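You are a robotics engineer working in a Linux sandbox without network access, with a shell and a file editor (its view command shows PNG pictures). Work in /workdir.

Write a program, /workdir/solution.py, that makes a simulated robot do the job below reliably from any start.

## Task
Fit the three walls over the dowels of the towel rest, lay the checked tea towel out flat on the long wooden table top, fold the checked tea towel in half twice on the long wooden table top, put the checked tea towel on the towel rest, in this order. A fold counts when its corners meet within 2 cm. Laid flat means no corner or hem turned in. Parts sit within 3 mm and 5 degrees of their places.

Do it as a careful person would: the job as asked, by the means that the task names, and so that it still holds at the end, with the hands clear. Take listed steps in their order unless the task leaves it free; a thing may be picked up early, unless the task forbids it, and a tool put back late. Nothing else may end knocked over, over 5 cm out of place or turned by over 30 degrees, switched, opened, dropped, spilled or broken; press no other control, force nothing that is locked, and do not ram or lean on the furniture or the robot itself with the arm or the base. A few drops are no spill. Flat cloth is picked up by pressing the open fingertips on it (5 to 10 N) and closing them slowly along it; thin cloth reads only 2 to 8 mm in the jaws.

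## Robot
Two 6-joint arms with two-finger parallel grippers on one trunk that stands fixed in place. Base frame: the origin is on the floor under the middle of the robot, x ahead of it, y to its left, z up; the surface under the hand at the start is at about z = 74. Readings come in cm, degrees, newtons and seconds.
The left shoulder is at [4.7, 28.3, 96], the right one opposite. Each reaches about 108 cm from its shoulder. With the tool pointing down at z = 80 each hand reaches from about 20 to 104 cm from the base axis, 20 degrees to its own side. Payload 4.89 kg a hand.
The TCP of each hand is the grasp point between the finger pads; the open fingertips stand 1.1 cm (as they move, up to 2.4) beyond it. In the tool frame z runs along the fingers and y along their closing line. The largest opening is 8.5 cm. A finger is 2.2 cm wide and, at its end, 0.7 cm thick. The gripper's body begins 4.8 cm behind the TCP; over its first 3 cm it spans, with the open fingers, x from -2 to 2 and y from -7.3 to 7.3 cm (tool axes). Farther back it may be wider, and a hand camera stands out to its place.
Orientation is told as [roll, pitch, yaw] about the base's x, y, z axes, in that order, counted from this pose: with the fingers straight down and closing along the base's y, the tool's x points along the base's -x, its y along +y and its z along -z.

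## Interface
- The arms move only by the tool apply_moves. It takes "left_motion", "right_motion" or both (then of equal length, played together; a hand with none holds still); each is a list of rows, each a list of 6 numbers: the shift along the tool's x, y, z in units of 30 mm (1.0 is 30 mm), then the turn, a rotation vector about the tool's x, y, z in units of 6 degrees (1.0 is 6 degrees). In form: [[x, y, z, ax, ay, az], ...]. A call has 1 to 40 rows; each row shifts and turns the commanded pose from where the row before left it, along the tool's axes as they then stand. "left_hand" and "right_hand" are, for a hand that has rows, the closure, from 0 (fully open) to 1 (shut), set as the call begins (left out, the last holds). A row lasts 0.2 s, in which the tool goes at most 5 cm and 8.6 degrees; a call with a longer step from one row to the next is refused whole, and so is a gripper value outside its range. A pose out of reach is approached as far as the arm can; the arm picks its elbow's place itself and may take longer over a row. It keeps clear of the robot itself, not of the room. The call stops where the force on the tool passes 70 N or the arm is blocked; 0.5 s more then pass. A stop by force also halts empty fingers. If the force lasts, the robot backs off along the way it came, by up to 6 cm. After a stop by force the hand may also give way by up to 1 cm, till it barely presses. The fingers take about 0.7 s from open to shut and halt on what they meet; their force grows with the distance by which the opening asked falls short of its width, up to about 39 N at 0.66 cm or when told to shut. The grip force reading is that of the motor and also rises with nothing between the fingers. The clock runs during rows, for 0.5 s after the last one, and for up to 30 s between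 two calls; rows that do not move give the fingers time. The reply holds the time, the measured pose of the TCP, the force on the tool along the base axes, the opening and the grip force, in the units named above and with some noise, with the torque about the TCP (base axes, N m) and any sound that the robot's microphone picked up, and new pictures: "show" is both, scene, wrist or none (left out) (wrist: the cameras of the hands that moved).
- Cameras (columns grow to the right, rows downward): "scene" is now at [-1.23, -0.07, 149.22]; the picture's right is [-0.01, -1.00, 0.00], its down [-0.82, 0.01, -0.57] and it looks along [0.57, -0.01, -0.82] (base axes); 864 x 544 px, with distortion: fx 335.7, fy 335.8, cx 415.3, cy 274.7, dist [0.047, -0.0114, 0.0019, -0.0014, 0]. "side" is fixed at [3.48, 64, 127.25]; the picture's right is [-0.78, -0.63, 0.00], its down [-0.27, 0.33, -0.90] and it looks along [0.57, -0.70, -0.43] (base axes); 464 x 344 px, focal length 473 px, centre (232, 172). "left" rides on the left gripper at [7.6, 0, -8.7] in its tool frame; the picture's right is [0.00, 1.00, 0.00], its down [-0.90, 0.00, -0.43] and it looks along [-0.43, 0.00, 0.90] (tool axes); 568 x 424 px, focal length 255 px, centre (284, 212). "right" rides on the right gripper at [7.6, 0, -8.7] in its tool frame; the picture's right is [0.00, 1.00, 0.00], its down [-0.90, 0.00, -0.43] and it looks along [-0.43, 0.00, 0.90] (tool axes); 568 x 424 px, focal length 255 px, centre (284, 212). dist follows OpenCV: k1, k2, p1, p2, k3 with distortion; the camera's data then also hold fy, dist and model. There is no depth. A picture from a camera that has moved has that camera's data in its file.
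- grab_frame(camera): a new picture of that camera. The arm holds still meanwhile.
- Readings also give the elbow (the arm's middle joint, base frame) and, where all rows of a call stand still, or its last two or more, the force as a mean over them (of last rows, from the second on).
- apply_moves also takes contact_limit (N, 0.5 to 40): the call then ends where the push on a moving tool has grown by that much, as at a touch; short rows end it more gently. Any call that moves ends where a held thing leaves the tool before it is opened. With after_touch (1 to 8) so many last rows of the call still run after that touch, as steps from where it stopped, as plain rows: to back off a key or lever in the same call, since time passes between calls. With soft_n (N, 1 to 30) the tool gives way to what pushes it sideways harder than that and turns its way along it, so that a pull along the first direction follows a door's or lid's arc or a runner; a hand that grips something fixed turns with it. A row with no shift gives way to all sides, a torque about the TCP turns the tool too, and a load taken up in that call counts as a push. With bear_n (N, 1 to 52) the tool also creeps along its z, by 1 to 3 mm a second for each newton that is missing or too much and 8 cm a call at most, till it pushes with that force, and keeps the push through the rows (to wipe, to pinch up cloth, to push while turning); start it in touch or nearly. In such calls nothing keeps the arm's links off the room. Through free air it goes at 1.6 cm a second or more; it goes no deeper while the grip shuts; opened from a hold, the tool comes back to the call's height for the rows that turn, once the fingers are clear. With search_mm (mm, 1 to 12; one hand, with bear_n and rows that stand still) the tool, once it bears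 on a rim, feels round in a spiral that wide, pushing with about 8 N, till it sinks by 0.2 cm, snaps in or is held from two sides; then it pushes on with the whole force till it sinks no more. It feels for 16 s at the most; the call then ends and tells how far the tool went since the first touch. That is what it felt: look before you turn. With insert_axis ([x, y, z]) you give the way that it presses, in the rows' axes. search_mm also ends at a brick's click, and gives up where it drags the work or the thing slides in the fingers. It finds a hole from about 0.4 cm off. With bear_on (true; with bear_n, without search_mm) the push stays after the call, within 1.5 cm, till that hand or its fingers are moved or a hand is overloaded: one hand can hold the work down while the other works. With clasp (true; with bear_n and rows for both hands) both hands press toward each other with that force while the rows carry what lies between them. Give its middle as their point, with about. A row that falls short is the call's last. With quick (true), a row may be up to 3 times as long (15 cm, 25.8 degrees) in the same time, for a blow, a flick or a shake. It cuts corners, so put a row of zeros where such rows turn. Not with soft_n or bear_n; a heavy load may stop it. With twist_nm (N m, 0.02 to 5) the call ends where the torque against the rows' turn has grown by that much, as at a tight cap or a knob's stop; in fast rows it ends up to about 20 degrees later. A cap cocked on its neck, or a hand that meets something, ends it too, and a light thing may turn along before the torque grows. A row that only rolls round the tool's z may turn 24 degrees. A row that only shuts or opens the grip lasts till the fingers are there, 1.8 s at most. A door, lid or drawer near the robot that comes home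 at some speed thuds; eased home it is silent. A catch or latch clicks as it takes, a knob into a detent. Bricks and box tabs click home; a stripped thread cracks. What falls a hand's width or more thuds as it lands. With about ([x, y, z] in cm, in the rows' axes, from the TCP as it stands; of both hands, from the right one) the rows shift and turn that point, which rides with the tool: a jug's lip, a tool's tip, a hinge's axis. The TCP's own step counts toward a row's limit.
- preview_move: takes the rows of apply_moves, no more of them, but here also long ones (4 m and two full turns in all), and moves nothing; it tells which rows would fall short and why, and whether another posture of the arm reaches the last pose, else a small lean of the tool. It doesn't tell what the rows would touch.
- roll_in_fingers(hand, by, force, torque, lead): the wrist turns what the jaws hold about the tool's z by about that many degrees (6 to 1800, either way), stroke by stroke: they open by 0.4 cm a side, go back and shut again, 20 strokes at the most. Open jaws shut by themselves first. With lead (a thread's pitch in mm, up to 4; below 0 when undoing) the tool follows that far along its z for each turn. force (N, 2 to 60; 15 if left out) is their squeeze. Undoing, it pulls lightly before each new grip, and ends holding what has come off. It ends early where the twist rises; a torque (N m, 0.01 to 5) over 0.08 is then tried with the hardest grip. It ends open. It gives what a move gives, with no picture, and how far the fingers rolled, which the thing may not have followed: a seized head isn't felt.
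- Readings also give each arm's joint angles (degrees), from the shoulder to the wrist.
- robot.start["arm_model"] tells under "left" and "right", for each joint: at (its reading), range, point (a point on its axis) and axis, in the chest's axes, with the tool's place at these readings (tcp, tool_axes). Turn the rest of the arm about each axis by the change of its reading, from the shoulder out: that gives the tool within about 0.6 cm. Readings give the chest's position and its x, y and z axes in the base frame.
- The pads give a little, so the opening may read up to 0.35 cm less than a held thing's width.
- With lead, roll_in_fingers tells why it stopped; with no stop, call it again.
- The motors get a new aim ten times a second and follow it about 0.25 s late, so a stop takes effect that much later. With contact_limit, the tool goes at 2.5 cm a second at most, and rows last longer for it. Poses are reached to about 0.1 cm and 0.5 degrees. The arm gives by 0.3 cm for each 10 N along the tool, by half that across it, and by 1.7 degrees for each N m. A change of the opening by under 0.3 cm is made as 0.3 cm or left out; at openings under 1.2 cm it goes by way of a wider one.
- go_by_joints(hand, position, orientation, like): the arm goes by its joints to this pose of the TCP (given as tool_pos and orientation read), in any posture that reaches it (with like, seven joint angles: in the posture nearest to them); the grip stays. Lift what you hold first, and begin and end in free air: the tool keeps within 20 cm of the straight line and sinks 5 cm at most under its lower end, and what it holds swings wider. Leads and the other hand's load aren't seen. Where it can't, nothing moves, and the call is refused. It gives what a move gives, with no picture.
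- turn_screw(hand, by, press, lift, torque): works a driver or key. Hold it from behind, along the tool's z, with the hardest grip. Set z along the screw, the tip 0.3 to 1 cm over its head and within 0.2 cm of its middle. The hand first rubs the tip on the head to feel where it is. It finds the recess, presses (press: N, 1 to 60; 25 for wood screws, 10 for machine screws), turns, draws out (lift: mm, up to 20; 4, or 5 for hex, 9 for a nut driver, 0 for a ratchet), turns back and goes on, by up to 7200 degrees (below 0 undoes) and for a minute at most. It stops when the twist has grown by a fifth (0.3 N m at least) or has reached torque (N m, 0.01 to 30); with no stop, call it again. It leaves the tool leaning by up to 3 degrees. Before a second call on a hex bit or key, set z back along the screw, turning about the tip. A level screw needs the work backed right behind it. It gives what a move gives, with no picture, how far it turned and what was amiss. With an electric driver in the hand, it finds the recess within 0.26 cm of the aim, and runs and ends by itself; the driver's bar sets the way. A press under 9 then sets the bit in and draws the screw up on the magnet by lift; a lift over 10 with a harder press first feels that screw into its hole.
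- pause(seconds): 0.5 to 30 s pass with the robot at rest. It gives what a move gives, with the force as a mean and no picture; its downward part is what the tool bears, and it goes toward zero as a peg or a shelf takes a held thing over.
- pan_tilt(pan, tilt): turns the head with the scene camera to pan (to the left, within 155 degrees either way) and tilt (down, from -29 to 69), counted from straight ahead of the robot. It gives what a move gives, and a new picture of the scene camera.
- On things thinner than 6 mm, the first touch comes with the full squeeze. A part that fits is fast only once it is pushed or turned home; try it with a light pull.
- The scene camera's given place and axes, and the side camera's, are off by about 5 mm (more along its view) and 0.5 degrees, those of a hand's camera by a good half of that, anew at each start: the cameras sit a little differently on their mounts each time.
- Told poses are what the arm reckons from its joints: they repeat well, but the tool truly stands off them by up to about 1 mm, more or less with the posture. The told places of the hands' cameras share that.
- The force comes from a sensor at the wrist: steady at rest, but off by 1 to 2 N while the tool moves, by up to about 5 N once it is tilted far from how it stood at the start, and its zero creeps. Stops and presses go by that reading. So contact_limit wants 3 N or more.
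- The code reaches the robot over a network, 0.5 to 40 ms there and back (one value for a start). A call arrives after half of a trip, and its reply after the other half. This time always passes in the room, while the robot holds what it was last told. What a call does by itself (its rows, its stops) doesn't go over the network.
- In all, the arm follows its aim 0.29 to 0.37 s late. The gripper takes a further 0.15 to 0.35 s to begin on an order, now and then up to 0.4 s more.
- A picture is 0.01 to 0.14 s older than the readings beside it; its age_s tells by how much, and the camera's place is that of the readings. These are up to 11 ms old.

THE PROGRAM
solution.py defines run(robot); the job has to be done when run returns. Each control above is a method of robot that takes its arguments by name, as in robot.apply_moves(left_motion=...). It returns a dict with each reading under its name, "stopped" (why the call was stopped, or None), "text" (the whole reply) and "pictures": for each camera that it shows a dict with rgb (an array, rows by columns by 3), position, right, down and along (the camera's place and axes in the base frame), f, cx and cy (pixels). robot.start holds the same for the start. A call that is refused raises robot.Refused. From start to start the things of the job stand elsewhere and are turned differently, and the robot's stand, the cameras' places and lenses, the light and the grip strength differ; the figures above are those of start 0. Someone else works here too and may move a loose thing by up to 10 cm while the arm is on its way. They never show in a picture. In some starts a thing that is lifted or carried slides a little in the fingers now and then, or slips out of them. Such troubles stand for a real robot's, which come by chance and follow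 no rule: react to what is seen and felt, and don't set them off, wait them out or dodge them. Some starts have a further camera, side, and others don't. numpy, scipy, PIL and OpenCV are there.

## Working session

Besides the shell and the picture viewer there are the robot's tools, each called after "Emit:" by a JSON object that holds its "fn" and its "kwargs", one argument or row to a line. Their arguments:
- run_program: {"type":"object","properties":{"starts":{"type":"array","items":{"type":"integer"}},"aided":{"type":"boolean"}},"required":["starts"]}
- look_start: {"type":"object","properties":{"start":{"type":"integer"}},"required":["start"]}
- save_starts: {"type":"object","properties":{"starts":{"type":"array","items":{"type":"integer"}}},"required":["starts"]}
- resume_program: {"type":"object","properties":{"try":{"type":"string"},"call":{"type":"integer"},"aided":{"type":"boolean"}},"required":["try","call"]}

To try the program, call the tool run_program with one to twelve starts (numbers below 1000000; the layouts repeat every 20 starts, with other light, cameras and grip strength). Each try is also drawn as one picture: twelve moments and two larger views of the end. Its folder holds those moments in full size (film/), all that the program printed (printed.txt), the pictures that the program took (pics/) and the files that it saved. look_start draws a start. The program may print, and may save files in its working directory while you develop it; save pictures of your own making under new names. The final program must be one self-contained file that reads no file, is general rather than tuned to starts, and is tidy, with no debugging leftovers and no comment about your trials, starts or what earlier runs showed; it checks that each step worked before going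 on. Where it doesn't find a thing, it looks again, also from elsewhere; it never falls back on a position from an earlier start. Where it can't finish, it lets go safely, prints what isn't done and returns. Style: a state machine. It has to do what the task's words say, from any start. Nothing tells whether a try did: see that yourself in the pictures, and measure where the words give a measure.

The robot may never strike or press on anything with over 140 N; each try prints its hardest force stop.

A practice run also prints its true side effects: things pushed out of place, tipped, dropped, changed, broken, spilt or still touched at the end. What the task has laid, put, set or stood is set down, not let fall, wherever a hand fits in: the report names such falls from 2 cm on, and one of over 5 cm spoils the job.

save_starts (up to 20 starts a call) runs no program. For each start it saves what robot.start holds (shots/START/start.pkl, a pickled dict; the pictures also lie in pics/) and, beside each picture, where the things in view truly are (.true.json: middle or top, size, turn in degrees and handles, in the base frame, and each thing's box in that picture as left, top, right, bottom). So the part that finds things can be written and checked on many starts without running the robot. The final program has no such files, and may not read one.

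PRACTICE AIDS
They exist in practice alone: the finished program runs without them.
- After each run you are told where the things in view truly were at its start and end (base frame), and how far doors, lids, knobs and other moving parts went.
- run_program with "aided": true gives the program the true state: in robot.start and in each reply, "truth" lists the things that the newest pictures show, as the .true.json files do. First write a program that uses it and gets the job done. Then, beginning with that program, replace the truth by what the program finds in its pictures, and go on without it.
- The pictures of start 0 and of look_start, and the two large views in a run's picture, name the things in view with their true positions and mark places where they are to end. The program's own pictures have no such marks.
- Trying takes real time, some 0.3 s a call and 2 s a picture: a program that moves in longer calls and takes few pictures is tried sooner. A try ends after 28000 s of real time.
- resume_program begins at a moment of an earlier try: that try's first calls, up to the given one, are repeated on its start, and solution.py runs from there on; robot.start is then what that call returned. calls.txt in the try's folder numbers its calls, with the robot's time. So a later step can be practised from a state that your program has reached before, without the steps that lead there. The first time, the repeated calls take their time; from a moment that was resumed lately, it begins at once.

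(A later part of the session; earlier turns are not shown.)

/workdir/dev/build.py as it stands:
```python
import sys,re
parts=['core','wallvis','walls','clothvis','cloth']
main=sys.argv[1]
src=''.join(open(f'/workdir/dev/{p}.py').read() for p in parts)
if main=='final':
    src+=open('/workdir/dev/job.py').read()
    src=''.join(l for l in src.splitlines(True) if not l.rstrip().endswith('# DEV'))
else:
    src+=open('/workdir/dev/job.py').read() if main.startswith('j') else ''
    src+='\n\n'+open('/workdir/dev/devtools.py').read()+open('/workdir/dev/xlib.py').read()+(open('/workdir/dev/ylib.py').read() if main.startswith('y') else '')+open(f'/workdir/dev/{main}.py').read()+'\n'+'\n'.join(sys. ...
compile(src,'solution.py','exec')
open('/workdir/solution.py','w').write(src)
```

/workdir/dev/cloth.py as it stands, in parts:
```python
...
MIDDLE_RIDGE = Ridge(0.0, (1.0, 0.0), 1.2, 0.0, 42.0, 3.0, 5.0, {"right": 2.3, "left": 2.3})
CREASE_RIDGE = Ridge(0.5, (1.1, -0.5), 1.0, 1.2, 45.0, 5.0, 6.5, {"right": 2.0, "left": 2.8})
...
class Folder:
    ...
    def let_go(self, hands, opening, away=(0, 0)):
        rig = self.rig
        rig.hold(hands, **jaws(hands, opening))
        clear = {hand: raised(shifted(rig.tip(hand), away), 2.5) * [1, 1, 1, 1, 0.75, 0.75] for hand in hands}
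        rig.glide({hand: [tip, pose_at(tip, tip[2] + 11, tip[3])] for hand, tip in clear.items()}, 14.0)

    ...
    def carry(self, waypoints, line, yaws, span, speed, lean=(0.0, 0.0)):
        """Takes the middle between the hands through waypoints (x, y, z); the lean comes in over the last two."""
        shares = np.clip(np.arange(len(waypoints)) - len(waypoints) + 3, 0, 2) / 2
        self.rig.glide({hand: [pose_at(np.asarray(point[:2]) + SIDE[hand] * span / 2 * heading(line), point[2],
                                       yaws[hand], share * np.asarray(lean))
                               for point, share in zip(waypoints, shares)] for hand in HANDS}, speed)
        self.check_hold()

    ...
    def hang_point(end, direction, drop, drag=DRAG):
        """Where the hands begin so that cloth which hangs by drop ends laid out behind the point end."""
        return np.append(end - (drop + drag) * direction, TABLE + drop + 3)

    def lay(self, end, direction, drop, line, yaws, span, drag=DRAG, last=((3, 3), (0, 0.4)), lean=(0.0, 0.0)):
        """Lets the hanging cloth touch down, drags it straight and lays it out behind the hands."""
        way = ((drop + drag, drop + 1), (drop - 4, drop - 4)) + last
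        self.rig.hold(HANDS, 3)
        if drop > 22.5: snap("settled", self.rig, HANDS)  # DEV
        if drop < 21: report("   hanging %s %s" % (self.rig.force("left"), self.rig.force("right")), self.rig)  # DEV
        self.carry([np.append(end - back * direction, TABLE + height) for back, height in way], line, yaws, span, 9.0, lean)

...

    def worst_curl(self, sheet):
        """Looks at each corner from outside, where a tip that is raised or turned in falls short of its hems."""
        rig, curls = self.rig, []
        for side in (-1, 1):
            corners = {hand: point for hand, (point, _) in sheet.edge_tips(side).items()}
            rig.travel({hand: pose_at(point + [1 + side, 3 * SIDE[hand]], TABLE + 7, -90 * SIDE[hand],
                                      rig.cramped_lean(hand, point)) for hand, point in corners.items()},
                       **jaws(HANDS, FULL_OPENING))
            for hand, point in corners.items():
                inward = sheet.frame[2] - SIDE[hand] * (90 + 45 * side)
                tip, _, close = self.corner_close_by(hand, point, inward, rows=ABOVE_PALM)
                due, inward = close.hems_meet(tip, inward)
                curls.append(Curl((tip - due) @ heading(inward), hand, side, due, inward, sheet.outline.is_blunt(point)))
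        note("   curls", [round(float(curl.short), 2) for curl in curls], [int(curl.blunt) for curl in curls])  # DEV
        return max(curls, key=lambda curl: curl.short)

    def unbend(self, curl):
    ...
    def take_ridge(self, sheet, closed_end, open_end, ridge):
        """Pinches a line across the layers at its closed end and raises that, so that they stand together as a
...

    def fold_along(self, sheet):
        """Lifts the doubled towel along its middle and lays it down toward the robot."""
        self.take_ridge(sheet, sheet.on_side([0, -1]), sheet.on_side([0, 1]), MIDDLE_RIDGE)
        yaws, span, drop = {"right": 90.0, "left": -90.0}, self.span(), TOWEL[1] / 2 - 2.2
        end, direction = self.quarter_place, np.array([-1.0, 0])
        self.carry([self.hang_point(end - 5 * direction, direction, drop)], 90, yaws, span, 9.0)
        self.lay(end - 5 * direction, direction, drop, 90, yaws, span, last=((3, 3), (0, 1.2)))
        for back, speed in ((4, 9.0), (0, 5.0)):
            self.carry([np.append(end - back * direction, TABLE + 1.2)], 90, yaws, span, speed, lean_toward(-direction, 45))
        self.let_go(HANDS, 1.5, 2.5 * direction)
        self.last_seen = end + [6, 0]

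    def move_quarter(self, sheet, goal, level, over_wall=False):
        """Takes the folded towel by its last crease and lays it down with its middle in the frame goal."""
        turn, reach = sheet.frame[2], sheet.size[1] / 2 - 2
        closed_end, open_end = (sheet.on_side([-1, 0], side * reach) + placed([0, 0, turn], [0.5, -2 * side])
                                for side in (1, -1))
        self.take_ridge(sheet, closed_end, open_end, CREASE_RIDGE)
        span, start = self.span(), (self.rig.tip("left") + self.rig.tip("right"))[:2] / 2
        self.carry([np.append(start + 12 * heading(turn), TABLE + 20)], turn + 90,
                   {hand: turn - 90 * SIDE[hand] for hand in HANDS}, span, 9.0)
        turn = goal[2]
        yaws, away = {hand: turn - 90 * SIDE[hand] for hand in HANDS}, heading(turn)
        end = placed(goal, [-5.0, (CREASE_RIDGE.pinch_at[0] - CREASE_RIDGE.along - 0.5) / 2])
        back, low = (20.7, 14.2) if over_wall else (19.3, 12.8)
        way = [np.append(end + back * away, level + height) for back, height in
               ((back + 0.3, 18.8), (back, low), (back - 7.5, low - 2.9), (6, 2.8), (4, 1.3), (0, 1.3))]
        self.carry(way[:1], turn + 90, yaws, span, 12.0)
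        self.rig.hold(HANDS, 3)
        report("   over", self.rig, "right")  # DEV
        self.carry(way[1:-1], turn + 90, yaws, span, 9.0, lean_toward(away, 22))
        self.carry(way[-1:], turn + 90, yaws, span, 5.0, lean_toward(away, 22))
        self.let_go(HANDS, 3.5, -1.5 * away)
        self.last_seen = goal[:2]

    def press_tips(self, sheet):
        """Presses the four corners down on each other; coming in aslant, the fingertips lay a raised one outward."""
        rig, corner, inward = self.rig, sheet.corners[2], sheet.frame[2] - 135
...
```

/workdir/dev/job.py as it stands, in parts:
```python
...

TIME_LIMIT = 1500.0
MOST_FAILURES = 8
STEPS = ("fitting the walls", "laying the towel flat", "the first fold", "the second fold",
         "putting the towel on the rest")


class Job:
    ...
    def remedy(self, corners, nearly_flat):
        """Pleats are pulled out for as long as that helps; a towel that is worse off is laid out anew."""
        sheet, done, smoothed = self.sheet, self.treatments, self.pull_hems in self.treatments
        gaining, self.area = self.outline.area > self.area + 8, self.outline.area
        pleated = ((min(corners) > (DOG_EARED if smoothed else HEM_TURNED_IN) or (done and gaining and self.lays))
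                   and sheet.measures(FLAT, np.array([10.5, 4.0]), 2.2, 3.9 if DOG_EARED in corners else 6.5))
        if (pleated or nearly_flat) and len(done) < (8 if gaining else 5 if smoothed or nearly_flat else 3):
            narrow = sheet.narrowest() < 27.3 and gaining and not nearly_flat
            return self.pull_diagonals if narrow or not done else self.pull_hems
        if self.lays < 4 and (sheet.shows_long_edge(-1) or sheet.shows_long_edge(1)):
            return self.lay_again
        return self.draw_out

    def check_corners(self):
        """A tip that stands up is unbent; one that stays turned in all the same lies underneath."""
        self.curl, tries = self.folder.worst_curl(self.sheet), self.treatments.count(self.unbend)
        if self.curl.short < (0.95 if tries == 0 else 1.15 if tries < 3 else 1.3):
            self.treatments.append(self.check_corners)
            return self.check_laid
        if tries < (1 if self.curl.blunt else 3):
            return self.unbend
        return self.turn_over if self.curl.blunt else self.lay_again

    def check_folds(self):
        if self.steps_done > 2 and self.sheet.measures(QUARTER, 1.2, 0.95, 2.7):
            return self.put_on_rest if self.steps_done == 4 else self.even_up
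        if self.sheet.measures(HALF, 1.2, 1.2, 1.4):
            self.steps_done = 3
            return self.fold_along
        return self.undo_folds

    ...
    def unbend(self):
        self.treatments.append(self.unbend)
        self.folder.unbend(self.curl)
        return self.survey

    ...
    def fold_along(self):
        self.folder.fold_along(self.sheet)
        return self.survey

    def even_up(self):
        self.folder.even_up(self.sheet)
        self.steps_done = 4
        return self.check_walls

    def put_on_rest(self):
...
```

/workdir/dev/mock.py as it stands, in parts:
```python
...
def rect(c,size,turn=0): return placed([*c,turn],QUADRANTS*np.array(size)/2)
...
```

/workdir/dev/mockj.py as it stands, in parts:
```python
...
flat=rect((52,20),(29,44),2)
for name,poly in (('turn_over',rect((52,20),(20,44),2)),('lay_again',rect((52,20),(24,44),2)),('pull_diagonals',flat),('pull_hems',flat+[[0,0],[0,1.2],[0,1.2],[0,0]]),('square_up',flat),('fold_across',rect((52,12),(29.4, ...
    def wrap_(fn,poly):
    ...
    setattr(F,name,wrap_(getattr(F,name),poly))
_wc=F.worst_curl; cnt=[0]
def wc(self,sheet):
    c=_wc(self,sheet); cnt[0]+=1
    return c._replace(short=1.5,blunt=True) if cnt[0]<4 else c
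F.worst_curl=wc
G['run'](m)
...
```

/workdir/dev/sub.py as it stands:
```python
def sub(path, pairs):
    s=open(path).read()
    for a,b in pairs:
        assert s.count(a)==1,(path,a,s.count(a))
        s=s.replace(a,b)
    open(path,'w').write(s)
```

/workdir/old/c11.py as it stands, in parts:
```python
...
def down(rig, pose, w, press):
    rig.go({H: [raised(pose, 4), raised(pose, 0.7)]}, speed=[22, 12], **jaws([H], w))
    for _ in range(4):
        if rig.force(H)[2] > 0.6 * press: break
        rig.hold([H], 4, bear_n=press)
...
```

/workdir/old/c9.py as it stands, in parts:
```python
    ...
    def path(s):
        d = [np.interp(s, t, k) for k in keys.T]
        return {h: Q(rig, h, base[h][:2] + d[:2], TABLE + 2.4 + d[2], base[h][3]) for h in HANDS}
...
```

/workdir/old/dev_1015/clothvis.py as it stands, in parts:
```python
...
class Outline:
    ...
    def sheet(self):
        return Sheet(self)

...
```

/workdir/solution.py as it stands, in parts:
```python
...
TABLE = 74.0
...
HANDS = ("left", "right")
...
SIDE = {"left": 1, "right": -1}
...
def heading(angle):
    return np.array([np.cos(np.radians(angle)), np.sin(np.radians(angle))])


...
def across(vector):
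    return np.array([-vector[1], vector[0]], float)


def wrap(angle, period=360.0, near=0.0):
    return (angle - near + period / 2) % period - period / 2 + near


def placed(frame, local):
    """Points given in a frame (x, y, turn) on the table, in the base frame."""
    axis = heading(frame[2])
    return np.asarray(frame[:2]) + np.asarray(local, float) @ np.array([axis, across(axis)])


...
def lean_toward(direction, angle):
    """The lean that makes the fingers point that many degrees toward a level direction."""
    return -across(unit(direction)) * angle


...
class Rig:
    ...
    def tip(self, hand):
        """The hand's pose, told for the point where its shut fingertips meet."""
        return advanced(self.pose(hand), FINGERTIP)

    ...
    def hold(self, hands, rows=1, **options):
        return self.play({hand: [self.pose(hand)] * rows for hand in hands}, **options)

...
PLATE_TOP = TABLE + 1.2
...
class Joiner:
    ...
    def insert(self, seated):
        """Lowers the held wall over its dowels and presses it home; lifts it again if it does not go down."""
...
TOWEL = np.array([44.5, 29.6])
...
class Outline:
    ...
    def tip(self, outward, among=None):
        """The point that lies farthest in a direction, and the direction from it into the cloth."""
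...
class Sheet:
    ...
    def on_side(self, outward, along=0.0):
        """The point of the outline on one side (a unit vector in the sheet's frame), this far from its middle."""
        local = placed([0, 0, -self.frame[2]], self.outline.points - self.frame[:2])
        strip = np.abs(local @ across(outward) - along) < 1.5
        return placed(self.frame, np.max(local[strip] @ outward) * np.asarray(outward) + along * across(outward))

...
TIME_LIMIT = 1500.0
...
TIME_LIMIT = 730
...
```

```bash
cd /workdir; cp old/dev_2340/job.py /tmp/job_prev.py; mkdir -p old/dev_0118; cp dev/{core,wallvis,walls,clothvis,cloth,job}.py old/dev_0118/
python3 - <<'E'
import sys,re; sys.path.insert(0,'dev')
from sub import sub
s=open('dev/cloth.py').read()
i=s.index("    def fold_along(self, sheet):")
s=s[:i]+'''    def fold_along(self, sheet):
        """Lifts the doubled towel along its middle and lays it down toward the robot. The hands lean as they sink,
        since a sharp bend at the fingertips leaves the bottom layer short."""
        self.take_ridge(sheet, sheet.on_side([0, -1]), sheet.on_side([0, 1]), MIDDLE_RIDGE)
        yaws, span, drop = {"right": 90.0, "left": -90.0}, self.span(), TOWEL[1] / 2 - 2.2
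        end, direction = self.quarter_place, np.array([-1.0, 0])
        landing, lean = end - 4.5 * direction, lean_toward(-direction, 45)
        self.carry([self.hang_point(landing, direction, drop)], 90, yaws, span, 9.0)
        self.lay(landing, direction, drop, 90, yaws, span, last=((2.3, 2.8), (0, 1.2)), lean=lean)
        self.carry([np.append(end, TABLE + 1.2)], 90, yaws, span, 5.0, lean)
        self.let_go(HANDS, 1.6, 2.5 * direction)
        self.last_seen = end + [6, 0]

    def put_on_rest(self, sheet):
        """Takes the folded towel by its last crease and lays it down between the walls."""
        turn, reach = sheet.frame[2], sheet.size[1] / 2 - 2
        closed_end, open_end = (sheet.on_side([-1, 0], side * reach) + placed([0, 0, turn], [0.5, -2 * side])
                                for side in (1, -1))
        self.take_ridge(sheet, closed_end, open_end, CREASE_RIDGE)
        span, start = self.span(), (self.rig.tip("left") + self.rig.tip("right"))[:2] / 2
        self.carry([np.append(start + 12 * heading(turn), TABLE + 20)], turn + 90,
                   {hand: turn - 90 * SIDE[hand] for hand in HANDS}, span, 9.0)
        turn = wrap(self.rest[2] + 90, 180)
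        yaws, away = {hand: turn - 90 * SIDE[hand] for hand in HANDS}, heading(turn)
        over_wall = across(heading(self.rest[2])) @ away > 0
        off_middle, back, low = (-0.8, 20.7, 14.2) if over_wall else (-1.6, 19.3, 12.8)
        goal, lean = placed(self.rest, [0, off_middle]), lean_toward(away, 28)
        end = placed([*goal, turn], [-5.0, (CREASE_RIDGE.pinch_at[0] - CREASE_RIDGE.along - 0.5) / 2])
        way = [np.append(end + back * away, PLATE_TOP + height) for back, height in
               ((back + 0.3, 18.8), (back, low), (back - 7.5, low - 2.9), (6, 2.8), (4, 1.3), (0, 1.3))]
        self.carry(way[:1], turn + 90, yaws, span, 12.0)
        self.rig.hold(HANDS, 3)
        self.carry(way[1:-1], turn + 90, yaws, span, 9.0, lean)
        self.carry(way[-1:], turn + 90, yaws, span, 5.0, lean)
        self.let_go(HANDS, 3.0, -1.5 * away)
        self.last_seen = goal
'''
open('dev/cloth.py','w').write(s)
sub('dev/cloth.py',[("""    def worst_curl(self, sheet):
""","""    def curls(self, sheet):
"""),
("""        return max(curls, key=lambda curl: curl.short)
""","""        return curls
""")])
sub('dev/job.py',[("TIME_LIMIT = 1500.0","TIME_LIMIT = 1800.0"),
("""MOST_FAILURES = 8
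""","""MOST_FAILURES = 8
# How short a corner's tip may fall when it has been unbent never, once or more often. The far left corner
# ends on top of the folded towel, where nothing holds it down.
CURL_LIMITS, TOP_CURL_LIMITS, TOP_CORNER = (0.95, 1.15, 1.3), (0.5, 0.85, 1.1), ("left", 1)
"""),
("""        self.curl, tries = self.folder.worst_curl(self.sheet), self.treatments.count(self.unbend)
        if self.curl.short < (0.95 if tries == 0 else 1.15 if tries < 3 else 1.3):
            self.treatments.append(self.check_corners)
            return self.check_laid
        if tries < (1 if self.curl.blunt else 3):
            return self.unbend
        return self.turn_over if self.curl.blunt else self.lay_again
""","""        def tries(curl):
            return self.treatments.count((curl.hand, curl.side))

        def excess(curl):
            limits = TOP_CURL_LIMITS if (curl.hand, curl.side) == TOP_CORNER else CURL_LIMITS
            return curl.short - limits[min(tries(curl), 2)]

        self.curl = max(self.folder.curls(self.sheet), key=excess)
        if excess(self.curl) < 0:
            self.treatments.append(self.check_corners)
            return self.check_laid
        if tries(self.curl) < (1 if self.curl.blunt else 3):
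            return self.unbend
        return self.turn_over if self.curl.blunt else self.lay_again
"""),
("""        self.treatments.append(self.unbend)
""","""        self.treatments.append((self.curl.hand, self.curl.side))
"""),
("""            return self.put_on_rest if self.steps_done == 4 else self.even_up
""","""            self.steps_done = 4
            return self.put_on_rest
"""),
("""        self.folder.fold_along(self.sheet)
        return self.survey

    def even_up(self):
        self.folder.even_up(self.sheet)
        self.steps_done = 4
        return self.check_walls
""","""        self.folder.fold_along(self.sheet)
        return self.check_walls
"""),
("""        if self.lays < 4 and (sheet""","""        if self.lays < (6 if gaining else 4) and (sheet""")])
sub('dev/mockj.py',[("""('even_up',rect((53,12),(15,22),2)),""",""),
("""_wc=F.worst_curl; cnt=[0]""","""_wc=F.curls; cnt=[0]"""),
("""    return c._replace(short=1.5,blunt=True) if cnt[0]<4 else c
F.worst_curl=wc""","""    if cnt[0]<3: c[0]=c[0]._replace(short=1.5,blunt=True)
    elif cnt[0]<5: c[3]=c[3]._replace(short=0.6,blunt=False)
    return c
F.curls=wc""")])
E
python3 dev/build.py j1 >/dev/null; python3 dev/mockj.py | tail -3 | sed 's/corners \[[0-9, ]*\] narrow [0-9.]* skew [-0-9.]*//g'
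python3 dev/build.py final; python3 dev/mockj.py | tail -3; awk 'length>125{print FILENAME":"FNR": "length}' solution.py; grep -nE "\b(note|report|sketch|snap|sideview|oops|trace|truth|DEV|even_up|press_tips|move_quarter|worst_curl)\b" solution.py
python3 - <<'E'
import ast,re
src=open('/workdir/solution.py').read(); t=ast.parse(src)
names=[n.name for n in ast.walk(t) if isinstance(n,(ast.FunctionDef,ast.ClassDef))]
for n in t.body:
    if isinstance(n,ast.Assign):
        names+=[x.id for x in ast.walk(n.targets[0]) if isinstance(x,ast.Name)]
print('unused',[n for n in names if len(re.findall(r'\b'+n+r'\b',src))<2])
E
sed -n '/def check_walls/,/def start_afresh/p' solution.py
```

```text
The job is done.
locate_rest calibrate locate_rest calibrate locate_rest check_walls survey check_laid  lay_again survey check_laid  pull_diagonals survey check_laid  pull_hems survey check_laid  check_corners unbend survey check_laid  check_corners turn_over survey lay_back survey check_laid  pull_diagonals survey check_laid  pull_hems survey check_laid  check_corners unbend survey check_laid  check_corners check_laid  square_up survey check_laid  fold_across survey check_folds fold_along check_walls survey check_folds put_on_rest check_walls survey check_put clear_hands
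The job is done.

unused []
    def check_walls(self):
        self.after_setback = self.put_wall_back
        self.joiner.inspect()
        if len(self.joiner.fitted) < len(SEATS):
            self.steps_done, self.after_survey = 0, self.check_laid
            return self.fit_wall
        self.folder = self.folder or Folder(self.rig, self.joiner.frame, self.joiner.edge)
        self.folder.rest = self.joiner.frame
        self.steps_done = max(self.steps_done, 1)
        return self.survey

    def fit_wall(self):
        self.joiner.fit_next_wall()
        return self.check_walls

    # ---- judging the towel

    def survey(self):
        self.after_setback = self.put_towel_down
        self.outline = self.folder.survey()
        self.sheet = Sheet(self.outline)
        return self.after_survey

    def check_laid(self):
        """The towel is folded only once it has its full size, four open corners and equal diagonals."""
        self.steps_done, self.after_survey = 1, self.check_laid
        sheet, done = self.sheet, self.treatments
        corners, inspected = sheet.corner_states(-1) + sheet.corner_states(1), self.check_corners in done
        dent = 1.0 if HEM_TURNED_IN in corners else 2.4 if DOG_EARED in corners and not inspected else 1.55
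        if self.pull_hems not in done or not sheet.measures(FLAT, 0.65, 1.8, dent):
            return self.remedy(corners, nearly_flat=sheet.measures(FLAT, 1.2, 1.8, max(dent, 1.3)))
        if not inspected:
            return self.check_corners
        if abs(sheet.skew() - BEST_SKEW) > 0.75 and done.count(self.square_up) < 3:
            return self.square_up
        self.steps_done = 2
        return self.fold_across

    def remedy(self, corners, nearly_flat):
        """Pleats are pulled out for as long as that helps; a towel that is worse off is laid out anew."""
        sheet, done, smoothed = self.sheet, self.treatments, self.pull_hems in self.treatments
        gaining, self.area = self.outline.area > self.area + 8, self.outline.area
        pleated = ((min(corners) > (DOG_EARED if smoothed else HEM_TURNED_IN) or (done and gaining and self.lays))
                   and sheet.measures(FLAT, np.array([10.5, 4.0]), 2.2, 3.9 if DOG_EARED in corners else 6.5))
        if (pleated or nearly_flat) and len(done) < (8 if gaining else 5 if smoothed or nearly_flat else 3):
            narrow = sheet.narrowest() < 27.3 and gaining and not nearly_flat
            return self.pull_diagonals if narrow or not done else self.pull_hems
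        if self.lays < (6 if gaining else 4) and (sheet.shows_long_edge(-1) or sheet.shows_long_edge(1)):
            return self.lay_again
        return self.draw_out

    def check_corners(self):
        """A tip that stands up is unbent; one that stays turned in all the same lies underneath."""
        def tries(curl):
            return self.treatments.count((curl.hand, curl.side))

        def excess(curl):
            limits = TOP_CURL_LIMITS if (curl.hand, curl.side) == TOP_CORNER else CURL_LIMITS
            return curl.short - limits[min(tries(curl), 2)]

        self.curl = max(self.folder.curls(self.sheet), key=excess)
        if excess(self.curl) < 0:
            self.treatments.append(self.check_corners)
            return self.check_laid
        if tries(self.curl) < (1 if self.curl.blunt else 3):
            return self.unbend
        return self.turn_over if self.curl.blunt else self.lay_again

    def check_folds(self):
        if self.steps_done > 2 and self.sheet.measures(QUARTER, 1.2, 0.95, 2.7):
            self.steps_done = 4
            return self.put_on_rest
        if self.sheet.measures(HALF, 1.2, 1.2, 1.4):
            self.steps_done = 3
            return self.fold_along
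        return self.undo_folds

    def check_put(self):
        outside = off_plate(self.folder.rest, self.sheet.corners)
        if outside.min() > 2:
            return self.check_folds
        if outside.max() > 0 or not self.sheet.measures(QUARTER, 1.6, 1.1, 2.9):
            return self.undo_folds
        self.steps_done = 5
        return self.clear_hands

    # ---- handling the towel

    def start_afresh(self):
```

```bash
cd /workdir; cp solution.py old/final_b.py
```

```text
(no output)
```

Emit:
{"fn": "run_program", "kwargs": {
  "starts": [2001,2002,2006,2010,2016,2018]
}}

```text
start 2001: the program ran to its end; ended at 769 s after 400 calls; force stops 0; side effects: none; picture: runs/066_start2001/film.png
truly, at the start (base frame, cm): towel rest middle [50.6, -16.2, 75.5], turned -89.0 degrees; long wall middle [33.7, -23.0, 75.8], turned -84.0 degrees; short wall middle [27.5, -26.2, 75.8], turned -91.0 degrees; short wall middle [22.8, -29.7, 75.8], turned -90.0 degrees; checked tea towel middle [49.0, 15.9, 76.1], its own corners [[47.9, 25.1, 76.9], [43.0, 11.6, 74.1], [45.2, 6.5, 75.9], [58.1, 23.8, 74.1]], 23% lying open; long wooden table top top [54.0, 5.0, 74.0], turned 90.0 degrees; towel rest top [49.7, -16.2, 75.2], turned -89.0 degrees; descaler box middle [44.5, -53.0, 75.4], turned 0.0 degrees; towel rest leaflet middle [76.7, -14.4, 87.3], turned -87.0 degrees; sponge box middle [54.0, -60.5, 75.8], turned -90.0 degrees; scourer box middle [41.5, -61.5, 75.9], turned 0.0 degrees; glove box middle [31.0, -53.0, 75.3], turned 0.0 degrees
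truly, at the end (base frame, cm): towel rest middle [50.0, -16.0, 75.5], turned -90.0 degrees; long wall middle [61.1, -16.0, 77.0], turned -90.0 degrees; short wall middle [49.1, -1.2, 77.0], turned 0.0 degrees; short wall middle [49.0, -30.8, 77.0], turned 0.0 degrees; checked tea towel middle [47.6, -14.8, 75.6], its own corners [[52.7, -3.2, 75.6], [52.5, -3.3, 75.8], [51.8, -2.9, 75.3], [52.7, -3.1, 75.5]], 27% lying open; long wooden table top top [54.0, 5.0, 74.0], turned 90.0 degrees; towel rest top [49.1, -16.0, 75.2], turned -90.0 degrees; cutlery cup middle [53.5, 62.5, 78.3], turned -90.0 degrees; drying peg middle [53.5, 69.4, 77.4], turned -90.0 degrees; glass tier middle [39.0, 69.8, 76.1], turned -90.0 degrees; descaler box middle [44.5, -53.0, 75.4], turned 0.0 degrees; glove box middle [31.0, -53.0, 75.3], turned 0.0 degrees; drying peg middle [53.5, 75.2, 77.4], turned -90.0 degrees; scourer box middle [41.5, -61.5, 75.9], turned 0.0 degrees; sponge box middle [54.0, -60.5, 75.8], turned -90.0 degrees
truly, parts that move: brown carton left top flap turns from 90 (shut) to 0 (open) degrees: 0 at the start, 0 to 0 on the way, 0 at the end; brown carton left wall turns from 90 (shut) to 0 (open) degrees: 2 at the start, 2 to 2 on the way, 2 at the end; brown carton front top flap turns from 90 (shut) to 0 (open) degrees: 0 at the start, 0 to 0 on the way, 0 at the end
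The job is done.

start 2002: the program ran to its end; ended at 1496 s after 774 calls; force stops 0; side effects: none; picture: runs/066_start2002/film.png
truly, at the start (base frame, cm): towel rest middle [56.3, -27.2, 75.5], turned -90.0 degrees; long wall middle [39.1, -19.4, 75.8], turned -85.0 degrees; short wall middle [33.1, -24.7, 75.8], turned -95.0 degrees; short wall middle [28.0, -31.1, 75.8], turned -94.0 degrees; checked tea towel middle [45.4, 15.3, 76.2], its own corners [[41.1, 25.2, 75.4], [42.3, 8.3, 74.1], [43.6, 5.3, 74.4], [50.9, 24.5, 74.1]], 27% lying open; long wooden table top top [59.0, 0.0, 74.0], turned 90.0 degrees; towel rest top [55.4, -27.2, 75.2], turned -90.0 degrees; towel rest leaflet middle [81.9, -19.2, 87.3], turned -88.0 degrees; descaler box middle [49.5, -58.0, 75.4], turned 0.0 degrees; sponge box middle [59.0, -65.5, 75.8], turned -90.0 degrees; glove box middle [36.0, -58.0, 75.3], turned 0.0 degrees; scourer box middle [46.5, -66.5, 75.9], turned 0.0 degrees
truly, at the end (base frame, cm): towel rest middle [56.3, -27.2, 75.5], turned -90.0 degrees; long wall middle [67.4, -27.2, 77.0], turned -90.0 degrees; short wall middle [55.2, -12.4, 77.0], turned 1.0 degrees; short wall middle [55.5, -42.1, 77.0], turned 0.0 degrees; checked tea towel middle [54.9, -25.9, 75.6], its own corners [[59.5, -14.2, 75.3], [60.6, -14.7, 75.7], [60.9, -14.8, 75.9], [60.6, -14.7, 76.1]], 27% lying open; long wooden table top top [59.0, 0.0, 74.0], turned 90.0 degrees; towel rest top [55.4, -27.2, 75.2], turned -90.0 degrees; cutlery cup middle [58.5, 57.5, 78.3], turned -90.0 degrees; glass tier middle [44.0, 64.8, 76.1], turned -90.0 degrees; drying peg middle [58.5, 64.4, 77.4], turned -90.0 degrees; drying peg middle [58.5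, 70.2, 77.4], turned -90.0 degrees; glove box middle [36.0, -58.0, 75.3], turned 0.0 degrees; descaler box middle [49.5, -58.0, 75.4], turned 0.0 degrees; drying peg middle [58.5, 76.0, 77.4], turned -90.0 degrees
truly, parts that move: brown carton left top flap turns from 90 (shut) to 0 (open) degrees: 0 at the start, 0 to 0 on the way, 0 at the end; brown carton left wall turns from 90 (shut) to 0 (open) degrees: 2 at the start, 2 to 2 on the way, 2 at the end; brown carton left bottom flap turns from 90 (shut) to 0 (open) degrees: 0 at the start, 0 to 0 on the way, 0 at the end; brown carton front top flap turns from 90 (shut) to 0 (open) degrees: 0 at the start, 0 to 0 on the way, 0 at the end
Setback in fit_wall: the right hand's move ended early: stopped in row 7 (right hand): the held thing left the tool; the commanded pose is now the measured one
Setback in fit_wall: the right hand's move ended early: stopped in row 7 (right hand): the held thing left the tool; the commanded pose is now the measured one
Setback in fit_wall: the right hand's move ended early: stopped in row 4 (right hand): the held thing left the tool; the commanded pose is now the measured one
Setback in fit_wall: the right hand's move ended early: stopped in row 3 (right hand): the held thing left the tool; the commanded pose is now the measured one
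The job is done.

start 2006: the program ran to its end; ended at 639 s after 347 calls; force stops 0; side effects: none; picture: runs/066_start2006/film.png
truly, at the start (base frame, cm): towel rest middle [63.9, -26.7, 75.5], turned 89.0 degrees; long wall middle [47.6, -37.2, 75.8], turned -88.0 degrees; short wall middle [43.0, -41.1, 75.8], turned -88.0 degrees; short wall middle [38.4, -35.5, 75.8], turned -85.0 degrees; checked tea towel middle [67.5, 4.6, 76.2], its own corners [[68.3, 15.1, 76.2], [57.4, 0.4, 74.1], [62.6, -2.1, 76.3], [78.1, 10.3, 74.1]], 27% lying open; long wooden table top top [69.0, -10.0, 74.0], turned 90.0 degrees; towel rest top [64.8, -26.7, 75.2], turned 89.0 degrees; descaler box middle [59.5, -68.0, 75.4], turned 0.0 degrees; glove box middle [46.0, -68.0, 75.3], turned 0.0 degrees; towel rest leaflet middle [88.5, -17.5, 87.3], turned -90.0 degrees
truly, at the end (base frame, cm): towel rest middle [63.9, -26.7, 75.5], turned 89.0 degrees; long wall middle [52.8, -26.5, 77.0], turned -91.0 degrees; short wall middle [64.5, -41.5, 77.0], turned -1.0 degrees; short wall middle [65.0, -11.9, 77.0], turned -1.0 degrees; checked tea towel middle [65.2, -25.7, 75.6], its own corners [[70.0, -14.6, 75.3], [71.3, -14.7, 75.4], [71.5, -14.7, 75.5], [71.1, -14.7, 75.8]], 27% lying open; long wooden table top top [69.0, -10.0, 74.0], turned 90.0 degrees; towel rest top [64.8, -26.7, 75.2], turned 89.0 degrees; glass tier middle [54.0, 54.8, 76.1], turned -90.0 degrees; cutlery cup middle [68.5, 47.5, 78.3], turned -90.0 degrees; drying peg middle [68.5, 54.4, 77.4], turned -90.0 degrees; drying peg middle [68.5, 60.2, 77.4], turned -90.0 degrees; drying peg middle [68.5, 66.0, 77.4], turned -90.0 degrees
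truly, parts that move: brown carton left bottom flap turns from 90 (shut) to 0 (open) degrees: 0 at the start, 0 to 0 on the way, 0 at the end; brown carton left wall turns from 90 (shut) to 0 (open) degrees: 2 at the start, 2 to 2 on the way, 2 at the end
The job is done.

start 2010: the program ran to its end; ended at 1210 s after 629 calls; force stops 0; side effects: none; picture: runs/066_start2010/film.png
truly, at the start (base frame, cm): towel rest middle [80.9, -14.9, 75.5], turned 84.0 degrees; long wall middle [62.3, -25.8, 75.8], turned -90.0 degrees; short wall middle [58.5, -27.5, 75.8], turned -89.0 degrees; short wall middle [52.4, -21.6, 75.8], turned -91.0 degrees; checked tea towel middle [73.9, 22.5, 76.0], its own corners [[74.0, 32.3, 76.0], [69.5, 17.6, 74.1], [70.0, 14.9, 77.4], [84.1, 29.1, 74.1]], 23% lying open; long wooden table top top [84.0, 5.0, 74.0], turned 90.0 degrees; towel rest top [81.8, -15.0, 75.2], turned 84.0 degrees; glove box middle [61.0, -53.0, 75.3], turned 0.0 degrees; descaler box middle [74.5, -53.0, 75.4], turned 0.0 degrees; dish soap box middle [59.0, -61.5, 75.5], turned 0.0 degrees; scourer box middle [71.5, -61.5, 75.9], turned 0.0 degrees
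truly, at the end (base frame, cm): towel rest middle [80.7, -15.1, 75.5], turned 84.0 degrees; long wall middle [69.6, -13.9, 77.0], turned -96.0 degrees; short wall middle [79.9, -29.8, 77.0], turned -6.0 degrees; short wall middle [83.2, -0.4, 77.0], turned -6.0 degrees; checked tea towel middle [81.9, -14.1, 75.6], its own corners [[89.2, -3.9, 75.5], [87.9, -3.7, 76.0], [88.2, -3.2, 75.3], [89.1, -3.7, 75.4]], 26% lying open; long wooden table top top [84.0, 5.0, 74.0], turned 90.0 degrees; towel rest top [81.6, -15.2, 75.2], turned 84.0 degrees; glove box middle [61.0, -53.0, 75.3], turned 0.0 degrees
truly, parts that move: brown carton left bottom flap turns from 90 (shut) to 0 (open) degrees: 0 at the start, 0 to 0 on the way, 0 at the end; brown carton front bottom flap turns from 90 (shut) to 0 (open) degrees: 0 at the start, 0 to 0 on the way, 0 at the end; brown carton left wall turns from 90 (shut) to 0 (open) degrees: 2 at the start, 2 to 2 on the way, 2 at the end
Setback in fit_wall: the right hand's move ended early: stopped in row 3 (right hand): the held thing left the tool; the commanded pose is now the measured one
Setback in fit_wall: the right hand's move ended early: stopped in row 3 (right hand): the held thing left the tool; the commanded pose is now the measured one
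Setback in fit_wall: the right hand's move ended early: stopped in row 3 (right hand): the held thing left the tool; the commanded pose is now the measured one
The job is done.

start 2016: the program ran to its end; ended at 690 s after 383 calls; force stops 0; side effects: none; picture: runs/066_start2016/film.png
truly, at the start (base frame, cm): towel rest middle [49.7, -23.6, 75.5], turned 85.0 degrees; long wall middle [33.7, -31.9, 75.8], turned -92.0 degrees; short wall middle [28.9, -32.8, 75.8], turned -87.0 degrees; short wall middle [23.3, -25.8, 75.8], turned 88.0 degrees; checked tea towel middle [53.7, 13.5, 76.4], its own corners [[56.1, 23.5, 76.2], [44.6, 13.2, 74.3], [46.9, 8.5, 78.7], [65.7, 12.0, 74.1]], 24% lying open; long wooden table top top [54.0, -5.0, 74.0], turned 90.0 degrees; towel rest top [50.6, -23.7, 75.2], turned 85.0 degrees; towel rest leaflet middle [76.2, -30.2, 87.3], turned -86.0 degrees; descaler box middle [44.5, -63.0, 75.4], turned 0.0 degrees; sponge box middle [54.0, -70.5, 75.8], turned -90.0 degrees; scourer box middle [41.5, -71.5, 75.9], turned 0.0 degrees; glove box middle [31.0, -63.0, 75.3], turned 0.0 degrees
truly, at the end (base frame, cm): towel rest middle [49.7, -23.6, 75.5], turned 85.0 degrees; long wall middle [38.6, -22.7, 77.0], turned -95.0 degrees; short wall middle [49.5, -38.5, 77.0], turned -4.0 degrees; short wall middle [51.9, -9.0, 77.0], turned 176.0 degrees; checked tea towel middle [51.1, -22.6, 75.6], its own corners [[58.0, -12.0, 75.3], [57.1, -11.8, 75.3], [57.4, -12.0, 76.2], [58.4, -12.2, 75.8]], 26% lying open; long wooden table top top [54.0, -5.0, 74.0], turned 90.0 degrees; towel rest top [50.6, -23.7, 75.2], turned 85.0 degrees; cutlery cup middle [53.5, 52.5, 78.3], turned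 -90.0 degrees; drying peg middle [53.5, 59.4, 77.4], turned -90.0 degrees; glass tier middle [39.0, 59.8, 76.1], turned -90.0 degrees; drying peg middle [53.5, 65.2, 77.4], turned -90.0 degrees; drying peg middle [53.5, 71.0, 77.4], turned -90.0 degrees; towel rest leaflet middle [76.2, -30.2, 87.3], turned -86.0 degrees
truly, parts that move: brown carton left top flap turns from 90 (shut) to 0 (open) degrees: 0 at the start, 0 to 0 on the way, 0 at the end; brown carton left wall turns from 90 (shut) to 0 (open) degrees: 2 at the start, 2 to 2 on the way, 2 at the end; brown carton front top flap turns from 90 (shut) to 0 (open) degrees: 0 at the start, 0 to 0 on the way, 0 at the end
The job is done.

start 2018: the program ran to its end; ended at 704 s after 359 calls; force stops 0; side effects: none; picture: runs/066_start2018/film.png
truly, at the start (base frame, cm): towel rest middle [65.9, -14.5, 75.5], turned -97.0 degrees; long wall middle [48.4, -13.6, 75.8], turned -88.0 degrees; short wall middle [43.6, -10.4, 75.8], turned -93.0 degrees; short wall middle [39.0, -13.4, 75.8], turned -89.0 degrees; checked tea towel middle [60.2, 29.7, 76.2], its own corners [[64.4, 39.2, 74.8], [51.6, 28.5, 74.1], [54.0, 23.3, 76.3], [68.9, 29.5, 74.1]], 27% lying open; long wooden table top top [69.0, 10.0, 74.0], turned 90.0 degrees; towel rest top [65.0, -14.4, 75.2], turned -97.0 degrees; towel rest leaflet middle [91.6, -11.1, 87.3], turned -89.0 degrees; descaler box middle [59.5, -48.0, 75.4], turned 0.0 degrees; glove box middle [46.0, -48.0, 75.3], turned 0.0 degrees; sponge box middle [69.0, -55.5, 75.8], turned -90.0 degrees; scourer box middle [56.5, -56.5, 75.9], turned 0.0 degrees
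truly, at the end (base frame, cm): towel rest middle [65.9, -14.5, 75.5], turned -97.0 degrees; long wall middle [76.9, -15.8, 77.0], turned -97.0 degrees; short wall middle [66.8, 0.3, 77.0], turned -7.0 degrees; short wall middle [63.3, -29.1, 77.0], turned -7.0 degrees; checked tea towel middle [65.2, -13.3, 75.6], its own corners [[72.7, -3.1, 76.1], [72.4, -3.2, 76.2], [71.8, -2.3, 75.3], [72.5, -3.1, 75.8]], 27% lying open; long wooden table top top [69.0, 10.0, 74.0], turned 90.0 degrees; towel rest top [65.0, -14.4, 75.2], turned -97.0 degrees; glove box middle [46.0, -48.0, 75.3], turned 0.0 degrees; descaler box middle [59.5, -48.0, 75.4], turned 0.0 degrees; dish soap box middle [44.0, -56.5, 75.5], turned 0.0 degrees; glass tier middle [54.0, 74.8, 76.1], turned -90.0 degrees; scourer box middle [56.5, -56.5, 75.9], turned 0.0 degrees; cutlery cup middle [68.5, 67.5, 78.3], turned -90.0 degrees
truly, parts that move: brown carton left bottom flap turns from 90 (shut) to 0 (open) degrees: 0 at the start, 0 to 0 on the way, 0 at the end; brown carton left wall turns from 90 (shut) to 0 (open) degrees: 2 at the start, 2 to 2 on the way, 2 at the end; brown carton front bottom flap turns from 90 (shut) to 0 (open) degrees: 0 at the start, 0 to 0 on the way, 0 at the end; brown carton left top flap turns from 90 (shut) to 0 (open) degrees: 0 at the start, 0 to 0 on the way, 0 at the end; brown carton front top flap turns from 90 (shut) to 0 (open) degrees: 0 at the start, 0 to 0 on the way, 0 at the end
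The job is done.
```

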